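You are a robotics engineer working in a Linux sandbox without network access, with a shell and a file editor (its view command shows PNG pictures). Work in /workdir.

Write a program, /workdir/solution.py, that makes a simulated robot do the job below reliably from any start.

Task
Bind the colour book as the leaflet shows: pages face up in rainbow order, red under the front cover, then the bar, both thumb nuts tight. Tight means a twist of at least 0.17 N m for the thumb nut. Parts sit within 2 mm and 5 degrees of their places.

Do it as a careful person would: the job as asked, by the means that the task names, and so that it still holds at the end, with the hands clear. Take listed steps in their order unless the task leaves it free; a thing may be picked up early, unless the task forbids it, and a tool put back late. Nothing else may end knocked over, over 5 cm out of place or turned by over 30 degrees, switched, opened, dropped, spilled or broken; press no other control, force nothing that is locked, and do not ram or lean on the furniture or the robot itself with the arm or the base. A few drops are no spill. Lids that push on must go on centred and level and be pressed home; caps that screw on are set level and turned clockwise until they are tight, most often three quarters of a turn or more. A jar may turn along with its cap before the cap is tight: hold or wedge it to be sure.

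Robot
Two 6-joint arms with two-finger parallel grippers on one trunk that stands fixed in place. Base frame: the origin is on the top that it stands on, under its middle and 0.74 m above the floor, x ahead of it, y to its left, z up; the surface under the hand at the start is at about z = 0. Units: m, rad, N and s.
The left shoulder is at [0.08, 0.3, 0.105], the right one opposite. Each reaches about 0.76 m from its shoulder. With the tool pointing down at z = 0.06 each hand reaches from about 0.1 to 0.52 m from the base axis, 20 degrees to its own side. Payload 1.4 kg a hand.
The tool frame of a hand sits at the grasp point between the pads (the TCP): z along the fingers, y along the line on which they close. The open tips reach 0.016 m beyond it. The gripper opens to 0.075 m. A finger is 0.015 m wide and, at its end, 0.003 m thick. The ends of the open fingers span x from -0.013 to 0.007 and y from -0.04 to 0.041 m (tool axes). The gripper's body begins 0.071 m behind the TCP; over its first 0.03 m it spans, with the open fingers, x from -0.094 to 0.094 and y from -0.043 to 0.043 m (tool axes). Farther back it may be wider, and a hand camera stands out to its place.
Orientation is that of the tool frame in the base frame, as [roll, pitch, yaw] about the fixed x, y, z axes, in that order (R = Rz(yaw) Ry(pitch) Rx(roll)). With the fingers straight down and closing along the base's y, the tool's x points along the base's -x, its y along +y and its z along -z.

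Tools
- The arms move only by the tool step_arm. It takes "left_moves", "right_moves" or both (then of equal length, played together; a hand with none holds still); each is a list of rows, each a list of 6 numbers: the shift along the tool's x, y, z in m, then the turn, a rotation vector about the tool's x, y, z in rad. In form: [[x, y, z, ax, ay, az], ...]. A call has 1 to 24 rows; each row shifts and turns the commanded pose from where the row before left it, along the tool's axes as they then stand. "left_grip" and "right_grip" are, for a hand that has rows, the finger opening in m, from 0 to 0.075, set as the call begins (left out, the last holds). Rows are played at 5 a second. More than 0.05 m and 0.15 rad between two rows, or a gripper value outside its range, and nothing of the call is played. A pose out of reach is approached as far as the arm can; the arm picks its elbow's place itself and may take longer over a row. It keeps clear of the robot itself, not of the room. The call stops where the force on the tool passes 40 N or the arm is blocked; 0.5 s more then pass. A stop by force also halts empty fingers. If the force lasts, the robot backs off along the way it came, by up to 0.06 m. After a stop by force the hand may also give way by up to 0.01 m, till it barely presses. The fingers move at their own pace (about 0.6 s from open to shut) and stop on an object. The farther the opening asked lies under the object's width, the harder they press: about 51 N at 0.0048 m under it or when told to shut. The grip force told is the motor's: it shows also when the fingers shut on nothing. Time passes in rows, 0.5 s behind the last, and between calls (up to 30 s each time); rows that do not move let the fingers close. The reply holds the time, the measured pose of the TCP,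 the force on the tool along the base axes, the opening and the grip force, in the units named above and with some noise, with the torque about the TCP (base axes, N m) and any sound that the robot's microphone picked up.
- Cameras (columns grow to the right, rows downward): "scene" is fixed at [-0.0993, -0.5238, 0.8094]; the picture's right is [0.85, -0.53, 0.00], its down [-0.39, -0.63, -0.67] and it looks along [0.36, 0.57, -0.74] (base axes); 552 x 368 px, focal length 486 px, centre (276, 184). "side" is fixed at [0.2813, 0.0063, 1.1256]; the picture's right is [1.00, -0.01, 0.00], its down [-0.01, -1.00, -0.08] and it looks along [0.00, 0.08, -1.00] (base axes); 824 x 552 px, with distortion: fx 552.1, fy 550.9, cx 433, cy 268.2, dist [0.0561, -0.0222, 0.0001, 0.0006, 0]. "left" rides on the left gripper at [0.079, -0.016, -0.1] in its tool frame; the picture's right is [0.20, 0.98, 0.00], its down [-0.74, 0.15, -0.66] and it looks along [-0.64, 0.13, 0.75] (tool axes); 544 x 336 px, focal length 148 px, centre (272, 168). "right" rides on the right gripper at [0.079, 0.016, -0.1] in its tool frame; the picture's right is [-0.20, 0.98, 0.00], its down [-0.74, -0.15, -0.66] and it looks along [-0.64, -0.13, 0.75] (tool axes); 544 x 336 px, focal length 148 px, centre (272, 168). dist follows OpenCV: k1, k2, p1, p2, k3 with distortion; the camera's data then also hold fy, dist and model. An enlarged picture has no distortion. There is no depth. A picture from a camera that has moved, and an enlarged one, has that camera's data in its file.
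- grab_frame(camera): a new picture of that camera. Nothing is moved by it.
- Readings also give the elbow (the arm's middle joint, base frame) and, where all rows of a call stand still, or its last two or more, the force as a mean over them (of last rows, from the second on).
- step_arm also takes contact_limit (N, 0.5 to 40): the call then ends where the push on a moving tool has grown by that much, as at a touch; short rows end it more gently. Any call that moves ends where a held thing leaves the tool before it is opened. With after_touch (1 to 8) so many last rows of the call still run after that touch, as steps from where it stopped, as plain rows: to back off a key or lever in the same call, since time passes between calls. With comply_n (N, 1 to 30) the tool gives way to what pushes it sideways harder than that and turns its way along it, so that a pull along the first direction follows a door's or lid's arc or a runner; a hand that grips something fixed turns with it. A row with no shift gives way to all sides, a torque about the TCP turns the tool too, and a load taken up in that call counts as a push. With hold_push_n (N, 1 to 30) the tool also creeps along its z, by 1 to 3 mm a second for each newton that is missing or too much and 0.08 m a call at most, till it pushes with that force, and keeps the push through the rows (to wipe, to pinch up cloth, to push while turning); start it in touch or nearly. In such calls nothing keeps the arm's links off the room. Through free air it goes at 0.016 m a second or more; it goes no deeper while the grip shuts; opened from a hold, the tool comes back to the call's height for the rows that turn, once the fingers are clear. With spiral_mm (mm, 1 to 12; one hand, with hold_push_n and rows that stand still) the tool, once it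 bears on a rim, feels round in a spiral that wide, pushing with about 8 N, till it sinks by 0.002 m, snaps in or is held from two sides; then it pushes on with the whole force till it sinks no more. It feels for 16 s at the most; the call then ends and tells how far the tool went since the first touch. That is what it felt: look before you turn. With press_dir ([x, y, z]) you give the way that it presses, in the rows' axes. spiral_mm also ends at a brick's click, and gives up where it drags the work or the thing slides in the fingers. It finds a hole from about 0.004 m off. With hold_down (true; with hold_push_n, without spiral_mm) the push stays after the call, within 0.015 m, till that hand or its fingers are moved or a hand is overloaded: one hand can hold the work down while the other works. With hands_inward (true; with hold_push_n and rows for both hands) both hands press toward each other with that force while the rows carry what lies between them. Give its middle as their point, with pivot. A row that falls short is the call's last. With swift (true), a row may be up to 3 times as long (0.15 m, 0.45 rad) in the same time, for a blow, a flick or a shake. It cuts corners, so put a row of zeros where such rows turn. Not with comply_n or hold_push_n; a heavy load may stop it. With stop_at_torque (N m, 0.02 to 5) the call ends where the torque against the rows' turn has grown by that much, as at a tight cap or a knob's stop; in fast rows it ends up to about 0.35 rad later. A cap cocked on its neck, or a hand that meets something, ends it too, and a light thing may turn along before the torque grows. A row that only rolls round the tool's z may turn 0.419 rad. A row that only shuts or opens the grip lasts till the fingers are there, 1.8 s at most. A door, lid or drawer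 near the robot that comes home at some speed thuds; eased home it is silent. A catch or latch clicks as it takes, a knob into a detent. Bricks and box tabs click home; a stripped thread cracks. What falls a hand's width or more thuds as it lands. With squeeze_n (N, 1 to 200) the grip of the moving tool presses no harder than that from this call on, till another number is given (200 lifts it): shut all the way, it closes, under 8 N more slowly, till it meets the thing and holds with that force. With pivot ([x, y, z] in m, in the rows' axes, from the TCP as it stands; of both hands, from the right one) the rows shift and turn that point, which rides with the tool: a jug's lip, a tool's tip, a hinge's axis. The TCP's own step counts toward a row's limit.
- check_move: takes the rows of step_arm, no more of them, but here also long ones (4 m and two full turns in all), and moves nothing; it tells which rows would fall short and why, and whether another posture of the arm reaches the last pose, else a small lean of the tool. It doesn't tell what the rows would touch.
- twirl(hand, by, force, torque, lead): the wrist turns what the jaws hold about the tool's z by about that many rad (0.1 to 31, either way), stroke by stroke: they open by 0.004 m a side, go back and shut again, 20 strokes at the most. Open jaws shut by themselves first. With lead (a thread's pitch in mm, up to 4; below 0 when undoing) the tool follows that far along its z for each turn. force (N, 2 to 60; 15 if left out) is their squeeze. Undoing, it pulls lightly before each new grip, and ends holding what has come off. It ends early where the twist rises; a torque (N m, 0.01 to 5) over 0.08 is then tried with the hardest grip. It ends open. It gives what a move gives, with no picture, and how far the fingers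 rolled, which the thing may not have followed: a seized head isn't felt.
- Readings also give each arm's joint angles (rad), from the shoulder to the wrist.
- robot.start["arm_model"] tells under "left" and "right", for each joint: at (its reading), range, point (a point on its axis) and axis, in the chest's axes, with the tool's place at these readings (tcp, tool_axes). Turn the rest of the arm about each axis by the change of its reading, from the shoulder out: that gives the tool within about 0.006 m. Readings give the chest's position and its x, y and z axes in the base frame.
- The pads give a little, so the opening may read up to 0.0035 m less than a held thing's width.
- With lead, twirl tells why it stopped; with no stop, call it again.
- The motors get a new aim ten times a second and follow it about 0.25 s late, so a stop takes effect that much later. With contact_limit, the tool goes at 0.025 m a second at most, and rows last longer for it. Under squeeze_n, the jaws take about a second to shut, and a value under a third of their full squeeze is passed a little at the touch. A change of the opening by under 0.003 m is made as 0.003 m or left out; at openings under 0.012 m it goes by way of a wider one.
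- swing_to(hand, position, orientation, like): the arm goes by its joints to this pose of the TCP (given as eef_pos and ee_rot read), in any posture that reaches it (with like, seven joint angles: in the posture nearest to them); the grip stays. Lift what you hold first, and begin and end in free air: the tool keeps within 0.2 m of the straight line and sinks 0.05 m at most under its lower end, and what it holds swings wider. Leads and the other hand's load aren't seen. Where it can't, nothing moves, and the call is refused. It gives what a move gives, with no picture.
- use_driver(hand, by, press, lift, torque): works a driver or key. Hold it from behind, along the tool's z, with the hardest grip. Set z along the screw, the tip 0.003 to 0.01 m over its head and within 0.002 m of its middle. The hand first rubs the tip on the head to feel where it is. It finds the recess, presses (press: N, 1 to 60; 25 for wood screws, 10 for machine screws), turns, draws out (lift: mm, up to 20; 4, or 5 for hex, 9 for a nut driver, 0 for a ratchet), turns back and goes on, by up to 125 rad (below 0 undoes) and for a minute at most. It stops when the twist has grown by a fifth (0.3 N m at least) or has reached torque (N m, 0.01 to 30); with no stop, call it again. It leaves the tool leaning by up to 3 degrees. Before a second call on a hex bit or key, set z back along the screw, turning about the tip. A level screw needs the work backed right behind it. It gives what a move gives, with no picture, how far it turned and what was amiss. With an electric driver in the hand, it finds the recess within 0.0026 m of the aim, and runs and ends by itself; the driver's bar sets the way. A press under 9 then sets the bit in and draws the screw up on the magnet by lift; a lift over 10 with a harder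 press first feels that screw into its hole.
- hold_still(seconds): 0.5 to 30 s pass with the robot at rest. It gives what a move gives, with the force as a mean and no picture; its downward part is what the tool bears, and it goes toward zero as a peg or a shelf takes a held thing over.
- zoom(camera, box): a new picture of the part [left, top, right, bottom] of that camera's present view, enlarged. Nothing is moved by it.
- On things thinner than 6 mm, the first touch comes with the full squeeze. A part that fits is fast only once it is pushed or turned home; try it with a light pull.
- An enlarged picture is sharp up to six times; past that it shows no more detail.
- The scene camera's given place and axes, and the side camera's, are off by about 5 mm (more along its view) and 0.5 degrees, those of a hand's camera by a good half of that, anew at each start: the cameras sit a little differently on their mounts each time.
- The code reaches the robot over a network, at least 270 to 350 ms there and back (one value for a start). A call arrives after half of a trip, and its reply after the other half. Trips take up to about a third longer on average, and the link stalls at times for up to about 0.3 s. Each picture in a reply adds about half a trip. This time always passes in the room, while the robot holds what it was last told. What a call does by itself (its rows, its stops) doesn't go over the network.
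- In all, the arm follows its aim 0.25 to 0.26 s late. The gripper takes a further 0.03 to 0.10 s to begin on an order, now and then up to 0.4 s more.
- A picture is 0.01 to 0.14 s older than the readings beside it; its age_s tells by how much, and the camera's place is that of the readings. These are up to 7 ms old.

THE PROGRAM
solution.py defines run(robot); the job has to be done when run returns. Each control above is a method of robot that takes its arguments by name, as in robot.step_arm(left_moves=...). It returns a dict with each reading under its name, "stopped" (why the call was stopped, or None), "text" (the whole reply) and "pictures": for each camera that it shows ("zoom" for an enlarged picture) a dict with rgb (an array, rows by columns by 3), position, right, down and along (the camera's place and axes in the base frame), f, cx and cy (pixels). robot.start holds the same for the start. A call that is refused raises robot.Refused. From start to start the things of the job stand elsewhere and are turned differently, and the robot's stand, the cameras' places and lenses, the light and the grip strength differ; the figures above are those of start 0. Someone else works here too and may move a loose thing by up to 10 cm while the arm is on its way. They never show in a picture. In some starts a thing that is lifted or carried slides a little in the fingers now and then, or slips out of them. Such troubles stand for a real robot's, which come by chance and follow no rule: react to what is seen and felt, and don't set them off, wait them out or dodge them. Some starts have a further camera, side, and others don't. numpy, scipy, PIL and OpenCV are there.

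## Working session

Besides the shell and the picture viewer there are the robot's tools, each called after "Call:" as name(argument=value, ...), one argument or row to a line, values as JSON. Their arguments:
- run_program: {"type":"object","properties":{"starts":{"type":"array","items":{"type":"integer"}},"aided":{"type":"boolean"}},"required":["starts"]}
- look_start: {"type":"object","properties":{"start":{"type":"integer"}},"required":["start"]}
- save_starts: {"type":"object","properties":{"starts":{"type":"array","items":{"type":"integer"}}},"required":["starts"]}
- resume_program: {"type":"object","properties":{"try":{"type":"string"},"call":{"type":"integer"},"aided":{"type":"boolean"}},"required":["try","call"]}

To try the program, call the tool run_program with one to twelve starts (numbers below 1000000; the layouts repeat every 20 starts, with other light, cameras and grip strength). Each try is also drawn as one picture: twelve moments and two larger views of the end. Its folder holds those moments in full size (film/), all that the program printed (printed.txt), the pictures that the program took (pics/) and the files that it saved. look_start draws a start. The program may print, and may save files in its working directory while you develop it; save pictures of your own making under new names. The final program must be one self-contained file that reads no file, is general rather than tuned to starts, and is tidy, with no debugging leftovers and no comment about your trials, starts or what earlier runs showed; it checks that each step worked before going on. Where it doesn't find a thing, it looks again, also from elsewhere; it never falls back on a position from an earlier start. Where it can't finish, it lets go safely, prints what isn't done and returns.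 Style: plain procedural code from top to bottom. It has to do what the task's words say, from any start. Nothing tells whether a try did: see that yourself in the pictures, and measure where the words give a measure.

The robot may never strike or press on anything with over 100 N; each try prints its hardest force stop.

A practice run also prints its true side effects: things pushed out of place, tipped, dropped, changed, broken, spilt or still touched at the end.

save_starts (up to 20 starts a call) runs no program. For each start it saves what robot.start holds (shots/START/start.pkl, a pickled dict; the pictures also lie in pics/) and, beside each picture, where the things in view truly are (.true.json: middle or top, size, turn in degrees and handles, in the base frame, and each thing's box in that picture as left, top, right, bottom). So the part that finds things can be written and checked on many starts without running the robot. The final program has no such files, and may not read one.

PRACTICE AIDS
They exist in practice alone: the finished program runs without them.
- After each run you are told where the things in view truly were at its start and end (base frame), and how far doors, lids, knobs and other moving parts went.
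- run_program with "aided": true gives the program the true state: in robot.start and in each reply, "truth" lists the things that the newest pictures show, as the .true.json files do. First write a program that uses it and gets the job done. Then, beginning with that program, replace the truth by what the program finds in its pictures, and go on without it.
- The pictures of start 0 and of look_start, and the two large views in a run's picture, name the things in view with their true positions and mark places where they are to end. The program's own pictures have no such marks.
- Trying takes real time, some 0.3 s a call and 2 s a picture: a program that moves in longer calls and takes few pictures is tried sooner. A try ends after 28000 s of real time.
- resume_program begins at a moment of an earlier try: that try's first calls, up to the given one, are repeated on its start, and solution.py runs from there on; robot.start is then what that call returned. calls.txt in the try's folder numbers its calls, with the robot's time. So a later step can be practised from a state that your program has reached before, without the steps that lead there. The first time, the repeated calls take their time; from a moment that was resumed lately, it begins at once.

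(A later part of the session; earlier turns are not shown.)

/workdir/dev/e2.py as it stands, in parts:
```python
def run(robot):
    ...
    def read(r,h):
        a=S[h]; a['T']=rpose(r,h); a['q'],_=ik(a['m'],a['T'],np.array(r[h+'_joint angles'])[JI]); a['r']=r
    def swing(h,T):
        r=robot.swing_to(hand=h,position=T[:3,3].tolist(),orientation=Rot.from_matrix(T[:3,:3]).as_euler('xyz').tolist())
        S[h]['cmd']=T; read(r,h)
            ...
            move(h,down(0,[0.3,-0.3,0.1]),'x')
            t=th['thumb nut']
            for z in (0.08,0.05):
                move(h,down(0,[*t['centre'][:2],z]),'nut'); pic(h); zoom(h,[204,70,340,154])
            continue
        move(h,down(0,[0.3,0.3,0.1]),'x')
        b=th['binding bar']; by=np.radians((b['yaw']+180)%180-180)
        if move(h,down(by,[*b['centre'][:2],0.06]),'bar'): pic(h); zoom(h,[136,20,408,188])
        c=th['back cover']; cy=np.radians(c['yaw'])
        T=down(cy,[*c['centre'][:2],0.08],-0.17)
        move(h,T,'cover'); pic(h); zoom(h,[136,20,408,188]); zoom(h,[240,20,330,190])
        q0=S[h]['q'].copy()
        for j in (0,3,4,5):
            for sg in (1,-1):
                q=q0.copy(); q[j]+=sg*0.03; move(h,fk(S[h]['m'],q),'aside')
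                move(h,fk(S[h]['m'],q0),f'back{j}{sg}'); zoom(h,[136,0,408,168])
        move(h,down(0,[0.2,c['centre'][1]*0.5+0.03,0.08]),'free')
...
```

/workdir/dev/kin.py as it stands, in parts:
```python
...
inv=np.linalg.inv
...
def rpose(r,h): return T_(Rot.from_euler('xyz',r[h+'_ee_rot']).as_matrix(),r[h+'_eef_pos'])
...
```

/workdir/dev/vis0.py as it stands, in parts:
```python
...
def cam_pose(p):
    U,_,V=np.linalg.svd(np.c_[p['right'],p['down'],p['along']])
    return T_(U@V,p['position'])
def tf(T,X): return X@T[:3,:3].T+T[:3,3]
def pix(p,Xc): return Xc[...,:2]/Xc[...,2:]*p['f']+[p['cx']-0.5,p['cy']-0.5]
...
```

View /tmp/a.png

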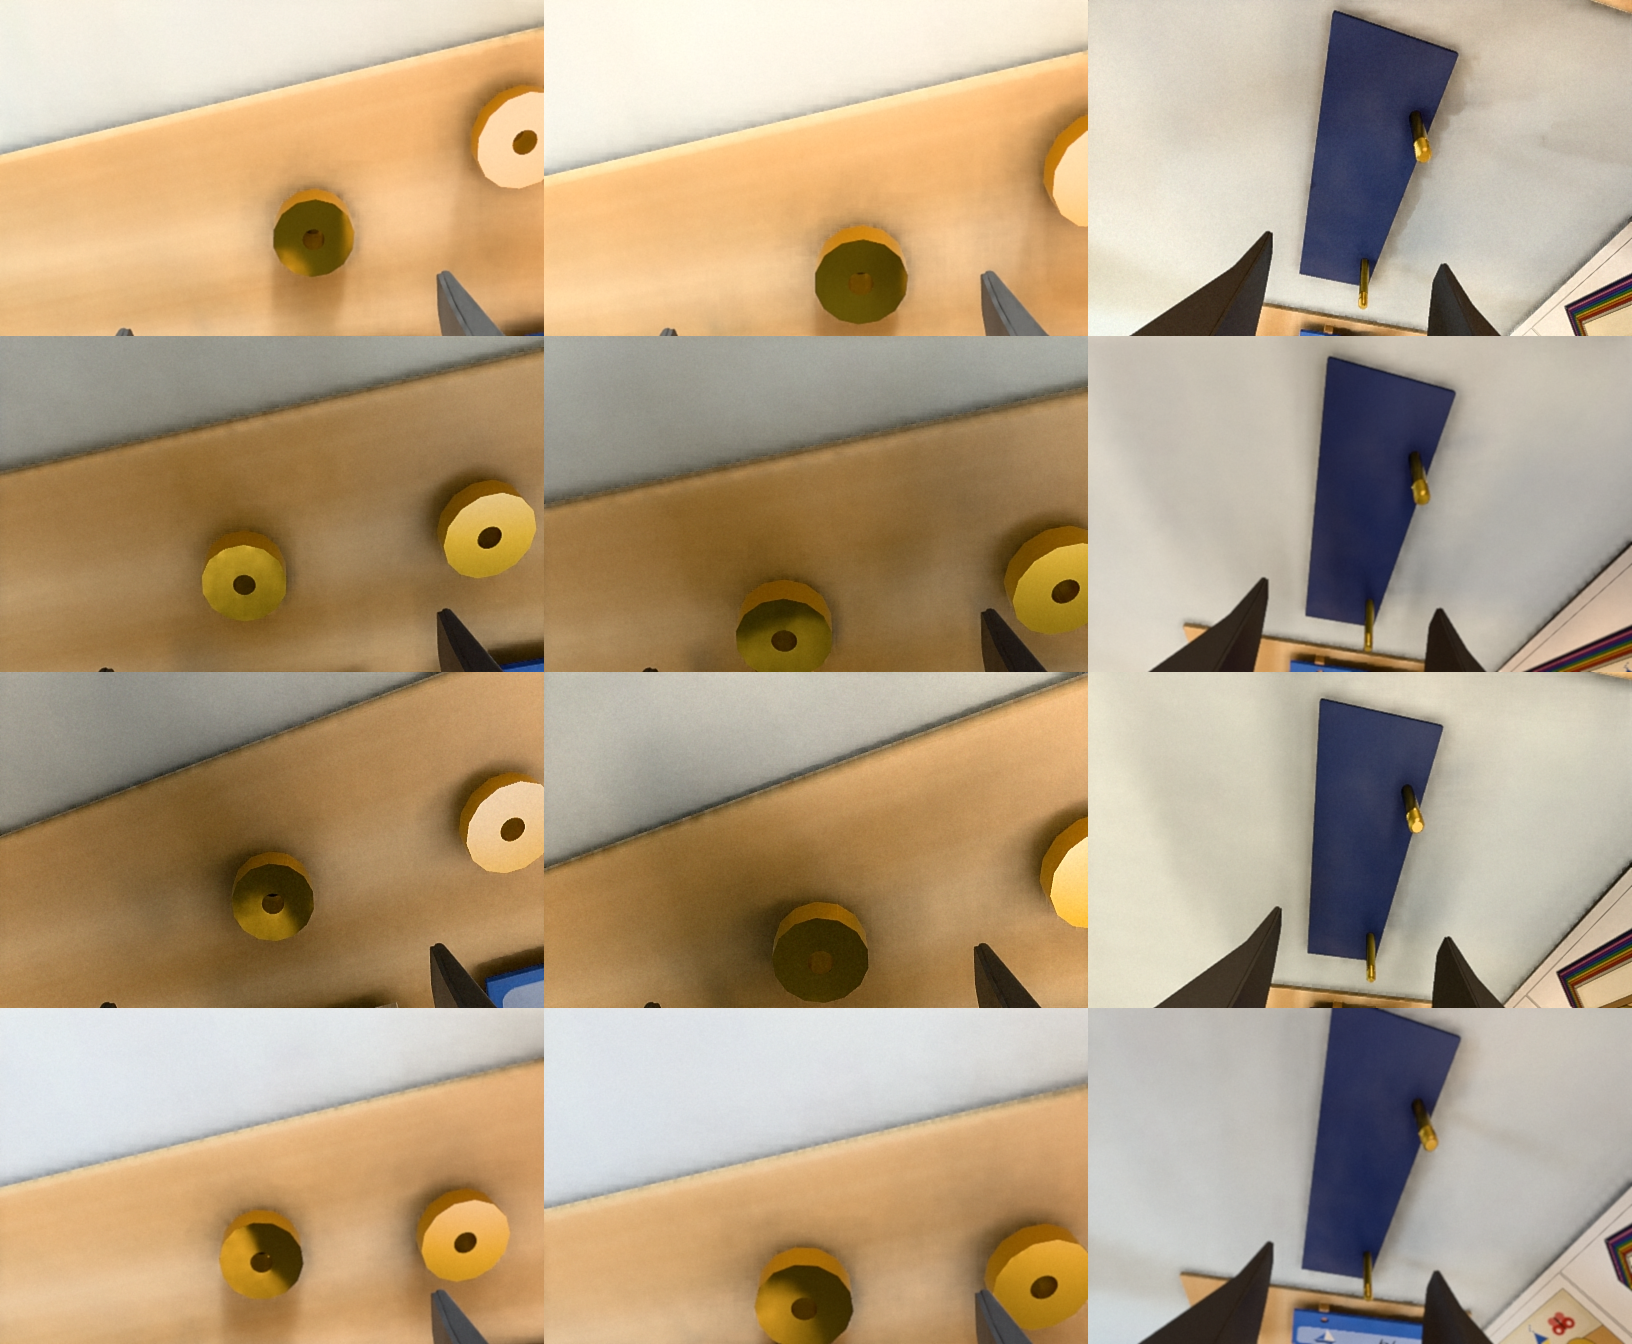

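```bash
cd /workdir; cat > /tmp/a.py <<'E'
exec(open('dev/kin.py').read()); exec(open('dev/vis0.py').read())
am,tr,log=pickle.load(open('runs/006_start8/log.pkl','rb'))
L=[l for l in log if l['tag'][0]=='w']
ims=[]
for l in L:
    z=l['zoom'][0]; im=(255*(z['rgb']/255.)**0.6).astype(np.uint8).copy()
    for x in range(0,544,50): cv2.line(im,(x,0),(x,8),(255,0,0))
    ims.append(im)
print(z['f'],z['cx'],z['cy'])
ims.append((255*(L[-1]['pic']['rgb']/255.)**0.6).astype(np.uint8))
cv2.imwrite('/tmp/a.png',np.vstack([np.hstack(ims[i*3:i*3+3]) for i in range(2)])[:,:,::-1])
E
python3 /tmp/a.py
```

```text
444.8 273.5 204.0
```

View /tmp/a.png

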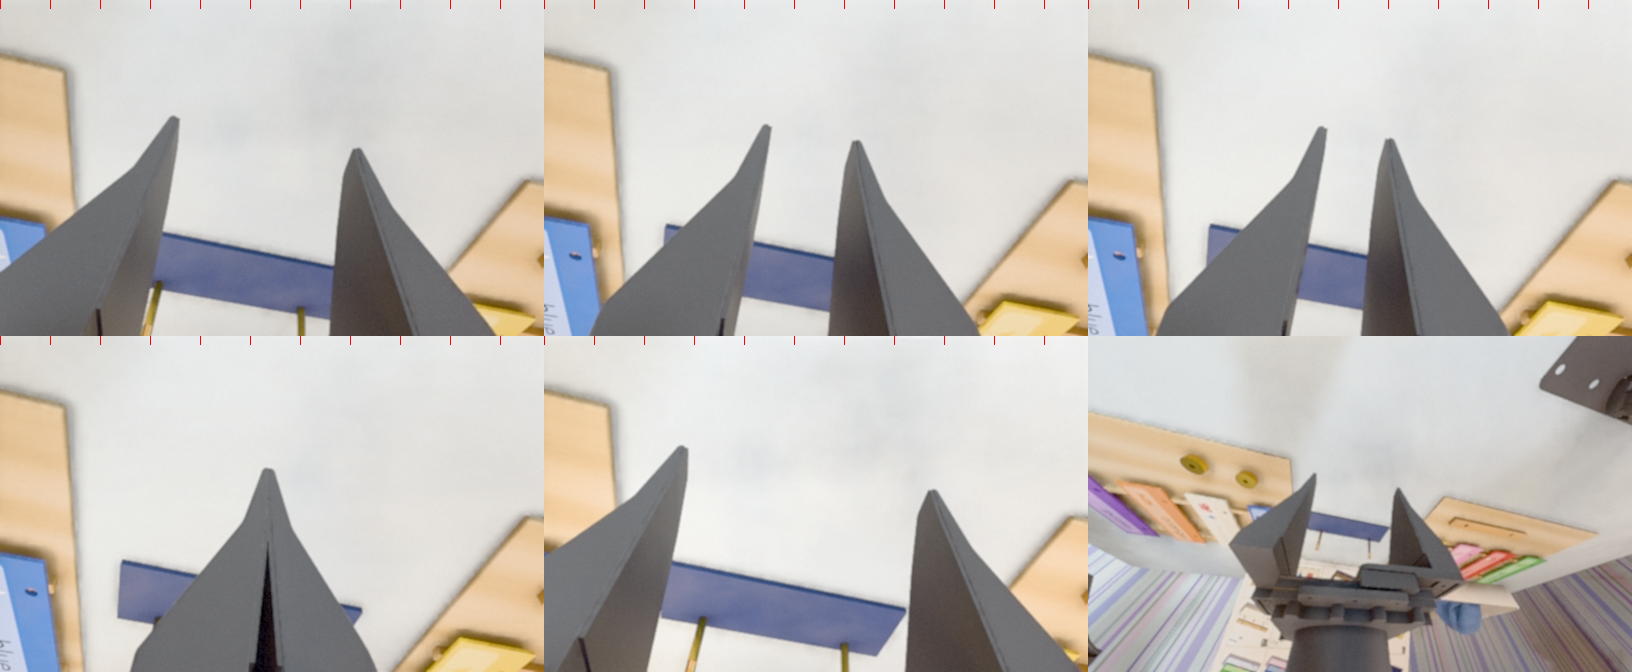

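```bash
cd /workdir; cat > /tmp/a.py <<'E'
exec(open('dev/kin.py').read()); exec(open('dev/vis0.py').read())
st=pickle.load(open('shots/8/start.pkl','rb'))
X0=inv(rpose(st,'left'))@cam_pose(st['pictures']['left']); print(X0)
p=dict(f=444.8,cx=273.5,cy=204.0)
W=[.054,.025,.018,0,.075]; O=[(0,0),(544,0),(1088,0),(0,336),(544,336)]
D={'Ltip':(-1,[(174,116),(766,125),(1322,127),(265,468),(683,446)]),
'Rtip':(1,[(357,149),(856,141),(1389,139),(270,469),(933,490)]),
'Lknee':(-1,[(135,165),(736,178),(1294,180),(243,524),(636,494)]),
'Rknee':(1,[(394,212),(886,202),(1418,200),(291,529),None]),
'Rrear':(1,[(343,175),(846,168),(1379,166),None,(918,517)]),
'Lrear':(-1,[(179,135),None,None,None,(688,470)]),
'Lmid':(-1,[(98,309),(722,319),(1283,321),(250,662),(581,638)])}
for k,(s,P) in D.items():
    f=lambda x:np.concatenate([pix(p,tf(inv(X0),np.array([x[0],s*(w/2+x[1]),x[2]])))-(np.array(u)-o) for w,o,u in zip(W,O,P) if u])
    r=least_squares(f,[0,0,0]); print(k,r.x*1000,np.abs(r.fun).max().round(1))
p=dict(f=148.3,cx=272,cy=168)
for k,u in dict(Lout=(1231,545),Rout=(1459,566),Lin=(1283,578),Rin=(1393,566),Rin2=(1424,575)).items():
    d=X0[:3,:3]@np.r_[(np.array(u)-[1088,336]-[272,168])/148.3,1]
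    for z in (-0.045,-0.055,-0.065): print(k,((X0[:3,3]+d*(z-X0[2,3])/d[2])*1000).round(0),end=' ')
    print()
E
python3 /tmp/a.py
```

```text
[[ 0.2022 -0.7382 -0.6435  0.0792]
 [ 0.9793  0.1524  0.1328 -0.0159]
 [ 0.     -0.6571  0.7538 -0.1   ]
 [ 0.      0.      0.      1.    ]]
Ltip [ 7.4717  3.981  16.4356] 1.2
Rtip [ 8.862  -2.0231 14.0952] 1.0
Lknee [  7.6918   9.2613 -10.8107] 3.3
Rknee [ 10.8855   3.1778 -15.3881] 2.3
Rrear [-4.4167 -1.6103 17.8239] 0.7
Lrear [-1.051   2.5064 18.4221] 2.4
Lmid [  7.6173   6.2002 -52.3888] 3.4
Lout [-19. -81. -45.] Lout [ -1. -69. -55.] Lout [ 17. -57. -65.] 
Rout [-15.  82. -45.] Rout [  2.  64. -55.] Rout [ 19.  46. -65.] 
Lin [-65. -55. -45.] Lin [-39. -48. -55.] Lin [-13. -41. -65.] 
Rin [-25.  32. -45.] Rin [ -6.  23. -55.] Rin [ 13.  14. -65.] 
Rin2 [-35.  63. -45.] Rin2 [-14.  48. -55.] Rin2 [  7.  34. -65.] 
```

```bash
cd /workdir; cat > dev/geo.py <<'E'
import cv2
import numpy as np
from scipy.optimize import least_squares, linear_sum_assignment
from scipy.spatial.transform import Rotation

inv = np.linalg.inv
norm = np.linalg.norm
MM = 0.001
DEG = np.pi / 180


# ---------------------------------------------------------------- poses

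def turn(vector):
    return cv2.Rodrigues(np.asarray(vector, float))[0]


def turn_of(R):
    return Rotation.from_matrix(R).as_rotvec()


def pose(R=np.eye(3), p=(0, 0, 0)):
    T = np.eye(4)
    T[:3, :3], T[:3, 3] = R, p
    return T


def shift(x=0.0, y=0.0, z=0.0):
    return pose(p=(x, y, z))


def level(p, yaw):
    return pose(turn([0, 0, yaw]), p)


def yaw_of(T):
    return np.arctan2(T[1, 0], T[0, 0])


def tilt_of(T):
    return np.arccos(min(1.0, abs(T[2, 2])))


def wrap(angle):
    return (angle + np.pi) % (2 * np.pi) - np.pi


def apply(T, X):
    return np.asarray(X) @ T[:3, :3].T + T[:3, 3]


def gap(A, B):
    """The shift and turn, in base axes, that lead from pose B to pose A."""
    return np.r_[A[:3, 3] - B[:3, 3], turn_of(A[:3, :3] @ B[:3, :3].T)]


def moved(T, d):
    return pose(turn(d[3:]) @ T[:3, :3], T[:3, 3] + d[:3])
E
cat > dev/vis.py <<'E'


# ---------------------------------------------------------------- outlines
# A part's frame sits in the middle of its top face: x along it, y toward its holes, z up.
# An outline is an array of rows: a point, the edge's direction there, the number of the edge.

def line(a, b, number, step=3 * MM):
    a, b = np.array(a, float), np.array(b, float)
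    n = max(2, int(norm(b - a) / step))
    t = (np.arange(n)[:, None] + 0.5) / n
    return np.c_[a + t * (b - a), np.tile((b - a) / norm(b - a), (n, 1)), np.full(n, number)]


def arc(centre, radius, number, n=14, middle=0.0, span=2 * np.pi):
    a = middle + span * ((np.arange(n) + 0.5) / n - 0.5)
    c, s, z = np.cos(a), np.sin(a), np.zeros(n)
    return np.c_[np.c_[c, s, z] * radius + centre, -s, c, z, z + number]


def holes(kind):
    if kind == 'nut':
        return np.zeros((1, 3))
    y = 0.0 if kind == 'bar' else HOLE_Y
    return np.array([[-HOLE_X, y, 0], [HOLE_X, y, 0]])


def outline(kind, eye):
    """The edges of a part as seen from a point in its frame."""
    length, width, height = SIZE[kind]
    if kind == 'nut':
        facing = np.arctan2(eye[1], eye[0])
        return np.vstack([arc([0, 0, 0], width / 2, 0, 36), arc([0, 0, 0], POST_RADIUS, 4, 12),
                          arc([0, 0, -height], width / 2, 1, 12, facing, 2.2)])
    corners = np.array([[-1, -1], [1, -1], [1, 1], [-1, 1], [-1, -1]]) * [length / 2, width / 2]
    edges = []
    for i in range(4):
        a, b = corners[i], corners[i + 1]
        z = -height if (b - a)[1] * (eye[0] - a[0]) > (b - a)[0] * (eye[1] - a[1]) else 0
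        edges.append(line([*a, z], [*b, z], i, (2 if i % 2 else 4) * MM))
    if kind != 'back cover':
        edges += [arc(centre, HOLE_RADIUS, 4 + i) for i, centre in enumerate(holes(kind))]
    return np.vstack(edges)


def finger_outline(width):
    corners = FINGER + [0, width / 2, 0]
    return [corners * [1, side, 1] for side in (-1, 1)]


# ---------------------------------------------------------------- pictures

def camera_of(picture):
    U, _, V = np.linalg.svd(np.c_[picture['right'], picture['down'], picture['along']])
    return pose(U @ V, picture['position'])


def project(view, X):
    P = apply(inv(view['camera']), X)
    return P[..., :2] / np.maximum(P[..., 2:], 0.005) * view['f'] + view['centre']


def sample(image, uv):
    flat = uv.reshape(-1, uv.shape[-2], 2).astype(np.float32).clip(-9999, 9999)
    out = cv2.remap(image, flat, None, cv2.INTER_LINEAR)
    return out.reshape(uv.shape[:-1] + image.shape[2:])


def make_view(picture, camera, tool=None, width=0.0):
    """A picture with the pose of its camera, and the part of it that the gripper leaves clear."""
    rgb = np.asarray(picture['rgb'], np.float32)
    view = dict(rgb=rgb, camera=camera, tool=tool, f=picture['f'], fields={},
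                centre=np.array([picture['cx'], picture['cy']]) - 0.5)
    view['image'] = cv2.GaussianBlur(rgb @ OPPONENT, (0, 0), 0.7)
    hidden = np.zeros(rgb.shape[:2], np.uint8)
    if tool is not None:
        for solid in finger_outline(width) + [PALM]:
            corners = project(view, apply(tool, solid)).clip(-9999, 9999)
            cv2.fillPoly(hidden, [cv2.convexHull(corners.round().astype(np.int32))], 1)
        hidden = cv2.dilate(hidden, np.ones((7, 7)))
    view['clear'] = np.pad(1 - hidden[2:-2, 2:-2], 2).astype(np.float32)
    return view


def edge_field(image):
    """Thin edges as vectors of doubled angle, of length 1 where the edge is plain to see."""
    gx, gy = cv2.Sobel(image, -1, 1, 0) / 8, cv2.Sobel(image, -1, 0, 1) / 8
    z = ((gx + 1j * gy) ** 2).sum(2)
    g, angle = np.sqrt(np.abs(z)), np.angle(z) / 2
    grid = np.dstack(np.meshgrid(np.arange(g.shape[1]), np.arange(g.shape[0])))
    normal = np.dstack([np.cos(angle), np.sin(angle)])
    ridge = (g >= sample(g, grid + normal)) & (g >= sample(g, grid - normal))
    strength = ridge * g ** 2 / (g ** 2 + FAINT_EDGE ** 2)
    return (np.dstack([np.cos(2 * angle), np.sin(2 * angle)]) * strength[..., None]).astype(np.float32)


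def blurred_field(view, blur):
    fields = view['fields']
    if 0 not in fields:
        fields[0] = edge_field(view['image']) * view['clear'][..., None]
    if blur not in fields:
        fields[blur] = cv2.GaussianBlur(fields[0], (0, 0), blur) * (blur * 2.5)
    return fields[blur]


def normals_at(view, X, along):
    uv = project(view, X)
    t = project(view, X + along * 1e-4) - uv
    return uv, t[..., ::-1] * [-1, 1] / (norm(t, axis=-1, keepdims=True) + 1e-12)


def match(view, edges, T, offsets, blur):
    """How well an outline lies on the picture's edges at each of many offsets from a pose."""
    R = Rotation.from_rotvec(offsets[:, 3:]).as_matrix() @ T[:3, :3]
    X = edges[:, :3] @ R.transpose(0, 2, 1) + (T[:3, 3] + offsets[:, :3])[:, None]
    uv, n = normals_at(view, X, edges[:, 3:6] @ R.transpose(0, 2, 1))
    z = sample(blurred_field(view, blur), uv)
    fit = z[..., 0] * (n[..., 0] ** 2 - n[..., 1] ** 2) + z[..., 1] * 2 * n[..., 0] * n[..., 1]
    return (fit.clip(-0.2, 1) + 0.3 * (1 - sample(view['clear'], uv))).mean(1)


def eye_in(view, T):
    return apply(inv(T), view['camera'][:3, 3])


def pixel_size(view, T):
    return apply(inv(view['camera']), T[:3, 3])[2] / view['f']


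def search(view, edges, T, spread):
    """A random search, from coarse to fine, for the pose near T that fits an outline best."""
    rng = np.random.default_rng(0)
    spread = np.asarray(spread, float)
    reach = max(spread[:3].max(), spread[3:].max() * np.abs(edges[:, :3]).max() / 2) / pixel_size(view, T)
    offsets = rng.normal(size=(1200, 6)) * spread
    offsets[0] = 0
    for step in range(9):
        blur = min((1, 1.5, 2, 3, 4, 6), key=lambda b: abs(b - reach * 0.4 * 0.7 ** step))
        score = match(view, edges, T, offsets, blur) - 0.003 * ((offsets / (spread + 1e-9)) ** 2).sum(1)
        best = offsets[np.argsort(-score)[:30]]
        noise = (best[rng.integers(30, size=300)] - best[rng.integers(30, size=300)]) * 0.4
        noise += rng.normal(size=(300, 6)) * spread * 0.3 * 0.7 ** step
        offsets = np.vstack([best, best[rng.integers(30, size=300)] + noise])
    return moved(T, offsets[0])


def edge_hits(view, edges, T, reach):
    """For each point of an outline: its pixel, its normal, how far off the edge is, and how sure that is."""
    uv, n = normals_at(view, apply(T, edges[:, :3]), edges[:, 3:6] @ T[:3, :3].T)
    s = np.arange(-reach - 0.75, reach + 0.76, 0.25)
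    across = uv[:, None] + n[:, None] * s[:, None]
    along = n[:, None, ::-1] * [-0.7, 0.7]
    profile = sum(sample(view['image'], across + k * along) for k in (-1, 0, 1)) / 3
    g = norm(profile[:, 4:] - profile[:, :-4], axis=2)
    g, s = (g[:, :-2] + 2 * g[:, 1:-1] + g[:, 2:]) / 4, s[3:-3]
    peaks = (g[:, 1:-1] >= g[:, :-2]) & (g[:, 1:-1] >= g[:, 2:])
    k = (peaks * g[:, 1:-1] * np.exp(-0.5 * (s[1:-1] / reach * 1.5) ** 2)).argmax(1)
    rows = np.arange(len(g))
    a, b, c = g[rows, k], g[rows, k + 1], g[rows, k + 2]
    offset = s[k + 1] + 0.125 * ((a - c) / (a - 2 * b + c - 1e-6)).clip(-1, 1)
    clear = sample(view['clear'], uv) > 0.99
    return uv, n, offset, clear * peaks[rows, k] * b ** 2 / (b ** 2 + FAINT_EDGE ** 2), clear


def refine(view, edges, T, prior, spread, reaches=(3, 2, 2, 1.5)):
    """Fits an outline to a fraction of a pixel. Gives the pose, its information, and each edge's support."""
    stiffness = np.diag(1 / (np.asarray(spread) + 1e-7) ** 2)
    for reach in reaches:
        uv, n, offset, weight, clear = edge_hits(view, edges, T, reach)
        J = np.array([((project(view, apply(moved(T, d), edges[:, :3])) - uv) * n).sum(1) / 1e-5
                      for d in np.eye(6) * 1e-5]).T
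        d = np.zeros(6)
        for _ in range(5):
            w = weight / (1 + ((J @ d - offset) / (reach / 4)) ** 2) / EDGE_NOISE ** 2
            information = J.T @ (J * w[:, None])
            d = np.linalg.solve(information + stiffness, J.T @ (w * offset) + stiffness @ gap(prior, T))
        T = moved(T, d)
    good = weight * (np.abs(J @ d - offset) < 1.0)
    support = {int(i): good[here].sum() / (here & clear).sum() for i in np.unique(edges[:, 6])
               for here in [edges[:, 6] == i] if (here & clear).sum() >= 0.35 * here.sum()}
    return T, information, support
E
cat > dev/const.py <<'E'

PAGES = ['pink page', 'purple page', 'blue page', 'green page', 'yellow page', 'orange page', 'red page',
         'front cover']
SIZE = {name: (0.150, 0.054, 0.003) for name in PAGES}
SIZE.update({'page': (0.150, 0.054, 0.003), 'front cover': (0.150, 0.054, 0.004), 'back cover': (0.150, 0.054, 0.004),
             'bar': (0.150, 0.018, 0.008), 'nut': (0.0246, 0.0246, 0.012)})
HOLE_X, HOLE_Y, HOLE_RADIUS = 0.048, 0.018, 0.00375
POST_RADIUS, POST_TOP = 0.003, 0.048
FINGER = np.array([[2, 32, -55], [9, 6, -13], [8, 1.8, 15.5], [8, 0, 15.5], [-3, 0, 16], [-50, 0, -50]]) * MM
PALM = np.array([[x, y, z] for x, z in ((-0.08, -0.056), (0.02, -0.064), (0.02, -0.12), (-0.08, -0.12))
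                 for y in (-0.06, 0.06)])
OPPONENT = np.array([[0.2, 0.7, 0.4], [0.2, -0.7, 0.4], [0.2, 0, -0.8]], np.float32)
FAINT_EDGE, EDGE_NOISE = 2.5, 0.8
E
cat > dev/load.py <<'E'
import pickle, json, glob, time
for _f in ('geo','const','vis'): exec(open(f'/workdir/dev/{_f}.py').read())
np.set_printoptions(precision=3,suppress=True,linewidth=200)
def rpose(r,h): return pose(Rotation.from_euler('xyz',r[h+'_ee_rot']).as_matrix(),r[h+'_eef_pos'])
def draw(view,X,im=None,col=(0,255,255),k=1):
    if im is None: im=cv2.resize(view['rgb'],None,fx=k,fy=k,interpolation=cv2.INTER_CUBIC).clip(0,255).astype(np.uint8)
    for u in (project(view,X)+.5)*k-.5:
        if np.abs(u).max()<9000: cv2.circle(im,tuple(np.round(u).astype(int).tolist()),0 if k==1 else 1,col,-1)
    return im
def sheet(ims,n,f='/tmp/a.png'):
    ims=list(ims)+[np.zeros_like(ims[0])]*(-len(ims)%n)
    cv2.imwrite(f,np.vstack([np.hstack(ims[i:i+n]) for i in range(0,len(ims),n)])[:,:,::-1])
def things(s):
    th={}
    for f in glob.glob(f'/workdir/shots/{s}/pics/*.true.json'):
        for t in json.load(open(f))['things']: th[(t['name'],tuple(t['centre']))]=t
    return list(th.values())
def start_of(s): return pickle.load(open(f'/workdir/shots/{s}/start.pkl','rb'))
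E
cat > /tmp/a.py <<'E'
exec(open('dev/load.py').read())
data=[]
for s in range(20):
    st=start_of(s)
    for h in ('left','right'):
        p=st['pictures'][h]; X0=inv(rpose(st,h))@camera_of(p)
        data.append(((s,h),make_view(p,X0),0.075,X0))
        if s in (0,1,3,8):
            am,tr,log=pickle.load(open(f'runs/006_start{s}/log.pkl','rb'))
            for l in log:
                if l['h']==h and l['tag'][0]=='w' and l['tag']!='w0.0': data.append(((s,h),make_view(l['zoom'][0],X0),float(l['tag'][1:]),X0))
print(np.mean([d[3] for d in data if d[0][1]=='left'],0)*1000)
def fedges(F,w,eye):
    E=[]
    for side in (-1,1):
        c=(F+[0,w/2,0])*[1,side,1]
        for i,(n,a,b) in enumerate(((12,.3,.95),(14,0,1),(1,.5,.5),(3,.2,.8),(14,0.02,.6))):
            if i>=3 and side*eye[1]>w/2-0.008: continue
            t=np.linspace(a,b,n)[:,None]; d=c[i+1]-c[i]
            E.append(np.c_[c[i]+t*d,np.tile(d/norm(d),(n,1)),np.full(n,i)])
    return np.vstack(E)
F=FINGER.copy(); keys=sorted({d[0] for d in data}); off={k:np.zeros(3) for k in keys}
for k,v,w,X0 in data:
    if w==0.075:
        T=search(v,fedges(F,w,X0[:3,3]),np.eye(4),[.002,.002,.002,0,0,0]); off[k]=T[:3,3]
for reach in (5,4,3,2,2):
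    obs=[]
    for k,v,w,X0 in data:
        uv,n,o,wt,_=edge_hits(v,fedges(F,w,X0[:3,3]),pose(p=off[k]),reach*(1 if v['f']<200 else 1.5)); obs.append((uv+n*o[:,None],n,wt))
    def f(x):
        Fx=x[:18].reshape(6,3); O=x[18:].reshape(-1,3); r=[]
        for (k,v,w,X0),(tg,n,wt) in zip(data,obs):
            r.append(wt*((project(v,fedges(Fx,w,X0[:3,3])[:,:3]+O[keys.index(k)])-tg)*n).sum(1))
        return np.r_[np.concatenate(r),O.ravel()/0.005,(Fx-FINGER).ravel()/0.006,O.mean(0)/0.0002]
    r=least_squares(f,np.r_[F.ravel(),np.ravel([off[k] for k in keys])],loss='cauchy',f_scale=reach/4,x_scale=0.001,max_nfev=4)
    F=r.x[:18].reshape(6,3); off=dict(zip(keys,r.x[18:].reshape(-1,3)))
    print(np.median(np.abs(r.fun)))
print((F*1000).round(1).tolist()); O=np.array(list(off.values()))*1000; print(O.mean(0),O.std(0),np.abs(O).max(0),O[::2].mean(0),O[1::2].mean(0))
ims=[draw(v,fedges(F,w,X0[:3,3])[:,:3]+off[k]) for k,v,w,X0 in data[:6]]
sheet(ims,3)
E
time python3 /tmp/a.py
```

```text
[[ 203.069 -738.223 -643.263   79.082]
 [ 979.164  153.274  133.207  -15.772]
 [   0.259 -656.911  753.967 -100.235]
 [   0.       0.       0.    1000.   ]]
0.3489417092533536
0.23074399625164219
0.1786618658075782
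0.16063448963590965
0.15005196421989167
[[4.0, 25.4, -55.3], [4.1, 7.8, -13.9], [3.5, 2.8, 14.7], [3.9, 0.7, 16.5], [-8.4, -0.2, 13.2], [-131.1, 5.6, -123.5]]
[ 1.931 -0.066 -0.164] [2.943 2.178 3.189] [11.392  4.202  6.099] [2.679 0.629 0.696] [ 1.184 -0.762 -1.024]
real	0m20.196s
user	0m21.370s
sys	0m0.708s
```

View /tmp/a.png

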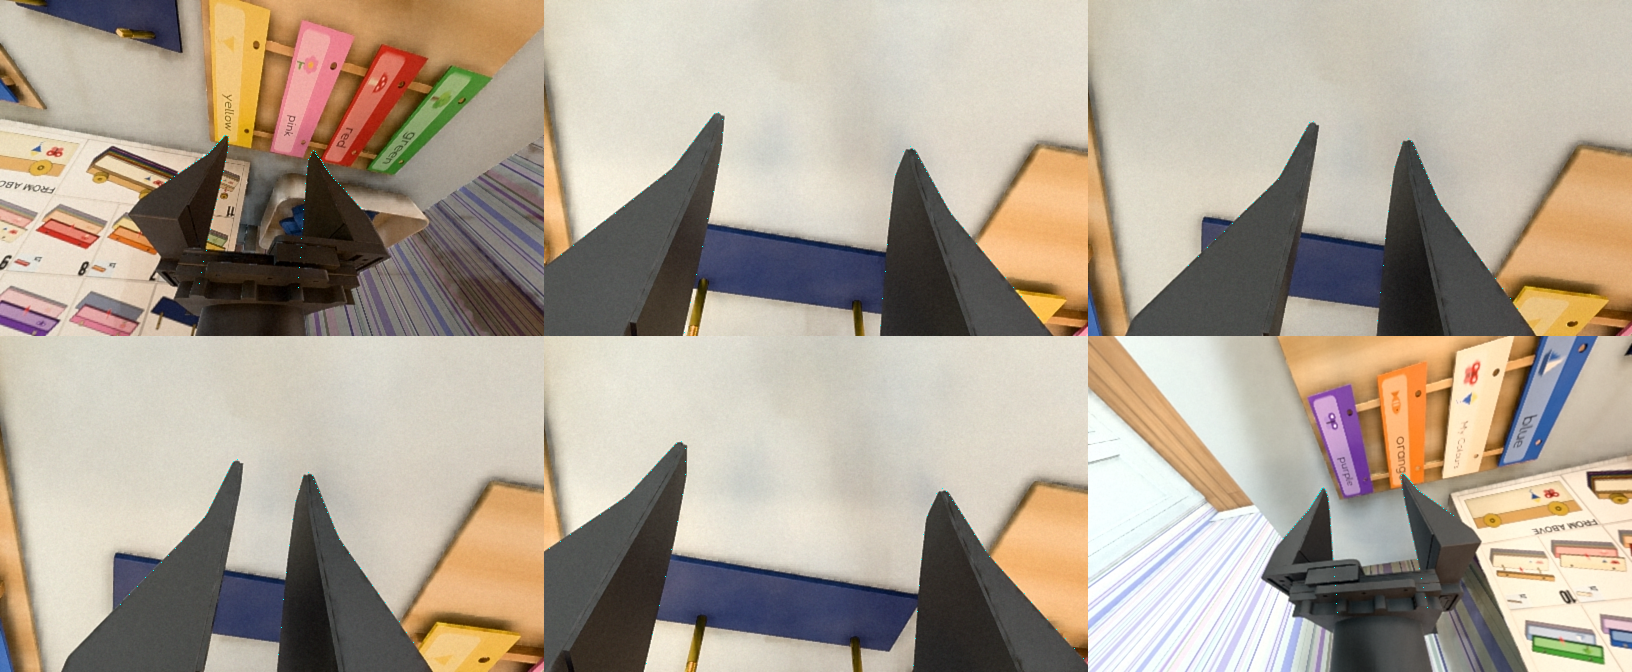

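```bash
cd /workdir; python3 - <<'E'
s=open('/tmp/a.py').read()
s=s.replace("F=FINGER.copy();","FINGER=np.array([[5.9,25.4,-55.3],[6,7.8,-13.9],[5.4,2.8,14.7],[5.8,.7,16.3],[-6.5,0,13.2],[-62,2,-48]])*MM; F=FINGER.copy();")
s=s.replace("O.ravel()/0.005,(Fx-FINGER).ravel()/0.006,O.mean(0)/0.0002]","O.ravel()/0.01,(Fx-FINGER).ravel()/0.02,np.tile(O.mean(0)/0.002,50),np.tile((Fx-FINGER)[[0,5],2]/0.002,20)]").replace("max_nfev=4","max_nfev=8").replace("for reach in (5,4,3,2,2)","for reach in (4,3,2,2,2)")
s=s.replace("ims=[draw","print(O.round(1).reshape(20,6)[[0,1,3,8]]);ims=[draw")
open('/tmp/a.py','w').write(s)
E
python3 /tmp/a.py
```

```text
[[ 203.069 -738.223 -643.263   79.082]
 [ 979.164  153.274  133.207  -15.772]
 [   0.259 -656.911  753.967 -100.235]
 [   0.       0.       0.    1000.   ]]
0.1520923059850791
0.14325832606220915
0.14015950706125108
0.13681842951226955
0.13675090937704104
[[6.1, 25.1, -55.3], [5.8, 7.7, -13.3], [5.6, 3.0, 13.1], [6.0, 0.5, 15.4], [-6.4, -0.2, 13.2], [-60.6, 2.4, -48.0]]
[ 0.001 -0.065  0.002] [2.949 2.185 3.202] [9.542 4.225 6.097] [0.747 0.637 0.882] [-0.745 -0.767 -0.879]
[[ 5.5 -1.7 -2.5 -3.1  2.4  6.1]
 [ 1.5 -2.9 -5.6  0.9  0.4 -1. ]
 [ 3.2  2.   0.2 -0.4 -0.3  2.3]
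 [ 1.4 -2.4  3.   1.6 -1.7 -4.5]]
```

```bash
cd /workdir; python3 - <<'E'
s=open('dev/const.py').read()
import re
s=re.sub(r"FINGER = .*","FINGER = MM * np.array([[6.1, 25.1, -55.3], [5.8, 7.7, -13.3], [5.7, 2.9, 13.6], [6.0, 0.5, 15.7],\n                        [-6.4, 0.0, 13.4], [-60.6, 2.4, -48.0]])",s)
open('dev/const.py','w').write(s)
E
cat > dev/det.py <<'E'


# ---------------------------------------------------------------- finding parts

def candidates(view, kind, centre, half, height, count):
    """Level poses at which a part's outline shows in the picture, laid flat as seen from above."""
    cell = (1.0 if kind == 'nut' else 1.5) * MM
    xs, ys = (np.arange(c - h - 0.085, c + h + 0.085, cell) for c, h in zip(centre, half))
    ground = np.dstack([*np.meshgrid(xs, ys), np.full((len(ys), len(xs)), height)])
    uv = project(view, ground)
    clear = cv2.erode(sample(view['clear'], uv), np.ones((3, 3)))
    field = cv2.GaussianBlur(edge_field(sample(view['image'], uv)) * clear[..., None], (0, 0), 1.5) * 3.75
    edges = outline(kind, np.array([0, 0, 1.0]))
    edges = edges[edges[:, 6] != 1] if kind == 'nut' else edges[edges[:, 6] < 4]
    yaws = [0.0] if kind == 'nut' else np.arange(-90, 90, 3) * DEG
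    r = int(np.abs(edges[:, :2]).max() * 1.1 / cell) + 2
    scores = []
    for yaw in yaws:
        col, row = (apply(level([0, 0, 0], yaw), edges[:, :3])[:, :2] / cell + r).round().astype(int).T
        angle = 2 * (np.arctan2(edges[:, 4], edges[:, 3]) + yaw + np.pi / 2)
        kernel = np.zeros((2, 2 * r + 1, 2 * r + 1), np.float32)
        kernel[:, row, col] = np.array([np.cos(angle), np.sin(angle)]) / len(edges)
        scores.append(sum(cv2.filter2D(field[..., i], -1, kernel[i], borderType=cv2.BORDER_CONSTANT)
                          for i in range(2)))
    best, which = np.max(scores, 0), np.argmax(scores, 0)
    best[(np.abs(ground[..., :2] - centre[:2]) > half).any(2)] = 0
    peaks = np.argwhere((best == cv2.dilate(best, np.ones((11, 11)))) & (best > 0.22))
    peaks = sorted(map(tuple, peaks), key=lambda at: -best[at])[:count]
    return [level(ground[at], yaws[which[at]]) for at in peaks]


def colours_at(view, T, points):
    uv = project(view, apply(T, points))
    return sample(view['rgb'], uv)[sample(view['clear'], uv) > 0.99]


def hole_contrast(view, kind, T):
    """How plainly the less plain of a part's holes shows at a pose."""
    contrasts = []
    for centre in holes(kind):
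        inner, outer = (colours_at(view, T, arc(centre, r, 0, 12)[:, :3]) for r in (1.8 * MM, 6.2 * MM))
        if min(len(inner), len(outer)) > 8:
            around = np.median(outer, 0)
            contrasts.append((norm(inner - around, axis=1).mean() - norm(outer - around, axis=1).mean())
                             / (norm(around) + 40))
    return min(contrasts, default=0.0)


def face_colour(view, kind, T):
    """The colour of the plain strip that carries the holes, and how much its tint varies."""
    if kind == 'nut':
        points = arc([0, 0, 0], 8 * MM, 0, 24)[:, :3]
    else:
        xs = np.r_[-0.069, -0.062, np.linspace(-0.036, 0.036, 9), 0.062, 0.069]
        points = np.array([[x, holes(kind)[0, 1] + y, 0] for x in xs for y in (-4 * MM, 4 * MM)])
    colours = colours_at(view, T, points)
    if len(colours) < 8:
        return np.zeros(3), 1.0
    tints = colours / (colours.sum(1, keepdims=True) + 30)
    return np.median(colours, 0), np.percentile(norm(tints - np.median(tints, 0), axis=1), 85)


def measure(view, kind, guess, spread, either_way=True):
    """Fits a part near a guessed pose, and tells how far the fit can be trusted (0 to 1)."""
    edges = outline(kind, eye_in(view, guess))
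    T = search(view, edges[edges[:, 6] < 4] if either_way and kind != 'nut' else edges, guess, spread)
    if either_way and kind not in ('nut', 'bar', 'back cover'):
        if hole_contrast(view, kind, T @ HALF_TURN) > hole_contrast(view, kind, T):
            T, guess = T @ HALF_TURN, guess @ HALF_TURN
    T, information, support = refine(view, outline(kind, eye_in(view, T)), T, guess, spread)
    sides = sorted(share for number, share in support.items() if number < 4)
    colour, mottle = face_colour(view, kind, T)
    return dict(pose=T, information=information, colour=colour, mottle=mottle, support=support,
                holes=hole_contrast(view, kind, T), sides=sides)
E
echo "HALF_TURN = np.diag([-1.0, -1.0, 1.0, 1.0])" >> dev/const.py
sed -i "s/('geo','const','vis')/('geo','const','vis','det')/" dev/load.py
cat > /tmp/a.py <<'E'
exec(open('dev/load.py').read())
import colorsys
rows=[];ims=[]
for s in range(20):
    st=start_of(s); th=[t for t in things(s) if t['name'] in PAGES+['back cover']]
    for h in ('left','right'):
        p=st['pictures'][h]; v=make_view(p,camera_of(p),rpose(st,h),0.075); t0=time.time()
        c=v['camera'][:3,3]; im=None; n=0
        for T in candidates(v,'page',np.array([c[0]+0.04,c[1]]),np.array([0.1,0.22]),0.015,8):
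            m=measure(v,'page',T,[.008,.008,.008,.06,.06,.05])
            T=m['pose']; d=[norm(T[:2,3]-t['centre'][:2]) for t in th]; t=th[np.argmin(d)]
            name=t['name'] if min(d)<0.03 else 'none'
            rows.append((s,h,name,m,wrap(yaw_of(T)-t['yaw']*DEG)))
            im=draw(v,apply(T,outline('page',eye_in(v,T))[:,:3]),im,(0,255,255) if len(m['sides'])>2 and np.mean(m['sides'])>.6 else (0,0,0))
        ims.append(im)
print(time.time()-t0)
pickle.dump(rows,open('/tmp/rows.pkl','wb'))
sheet(ims[:12],3)
E
time python3 /tmp/a.py; cat > /tmp/b.py <<'E'
exec(open('dev/load.py').read())
import colorsys
rows=pickle.load(open('/tmp/rows.pkl','rb'))
good=lambda m:len(m['sides'])>=3 and np.mean(m['sides'])>.7 and m['sides'][0]>.35 and m['mottle']<0.04
from collections import Counter
print(Counter(Counter((r[0],r[1]) for r in rows if good(r[3]) and r[2]!='none' and abs(r[4])<.2).values()))
for n in PAGES+['back cover','none']:
    R=[r for r in rows if r[2]==n and good(r[3])]
    if not R: continue
    hsv=np.array([colorsys.rgb_to_hsv(*(r[3]['colour']/255)) for r in R]); hsv[:,0]=(hsv[:,0]*360+60)%360-60
    print(n,len(R),sum(r[2]==n for r in rows),'flip',sum(abs(r[4])>.2 for r in R),'hsv',hsv.min(0),hsv.max(0),'holes',np.percentile([r[3]['holes'] for r in R],[0,10,50,100]),'mottle',np.percentile([r[3]['mottle'] for r in R],[50,100]))
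E
python3 /tmp/b.py
```

```text
0.8680434226989746
Counter({4: 12, 3: 10, 2: 9, 1: 5, 5: 4})
pink page 35 35 flip 2 hsv [-18.63    0.321   0.602] [31.694  0.51   1.   ] holes [-0.103  0.004  0.231  0.448] mottle [0.018 0.035]
purple page 24 40 flip 3 hsv [30.624  0.438  0.442] [290.78    0.727   0.755] holes [-0.104  0.038  0.227  0.404] mottle [0.03  0.038]
blue page 15 17 flip 0 hsv [215.277   0.545   0.551] [220.344   0.689   0.858] holes [0.082 0.093 0.419 0.606] mottle [0.03  0.038]
green page 15 16 flip 1 hsv [6.504 0.501 0.412] [114.149   0.937   0.643] holes [-0.068  0.176  0.29   0.421] mottle [0.033 0.04 ]
yellow page 8 26 flip 3 hsv [31.613  0.515  0.813] [42.546  0.626  1.   ] holes [-0.019 -0.014  0.112  0.279] mottle [0.03  0.036]
orange page 8 35 flip 1 hsv [18.313  0.645  0.795] [27.499  0.927  0.999] holes [-0.008  0.01   0.132  0.299] mottle [0.036 0.04 ]
red page 8 22 flip 0 hsv [4.993 0.811 0.65 ] [7.186 0.928 0.975] holes [-0.023  0.138  0.264  0.332] mottle [0.029 0.037]
front cover 19 20 flip 2 hsv [28.725  0.189  0.813] [39.756  0.376  0.999] holes [-0.034 -0.013  0.348  0.572] mottle [0.007 0.019]
back cover 1 1 flip 0 hsv [235.294   0.357   0.354] [235.294   0.357   0.354] holes [0.221 0.221 0.221 0.221] mottle [0.036 0.036]
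none 43 108 flip 34 hsv [-17.766   0.374   0.436] [290.683   0.919   0.999] holes [-0.063 -0.033  0.034  0.301] mottle [0.027 0.04 ]
real	0m35.082s
user	0m34.877s
sys	0m0.751s
```

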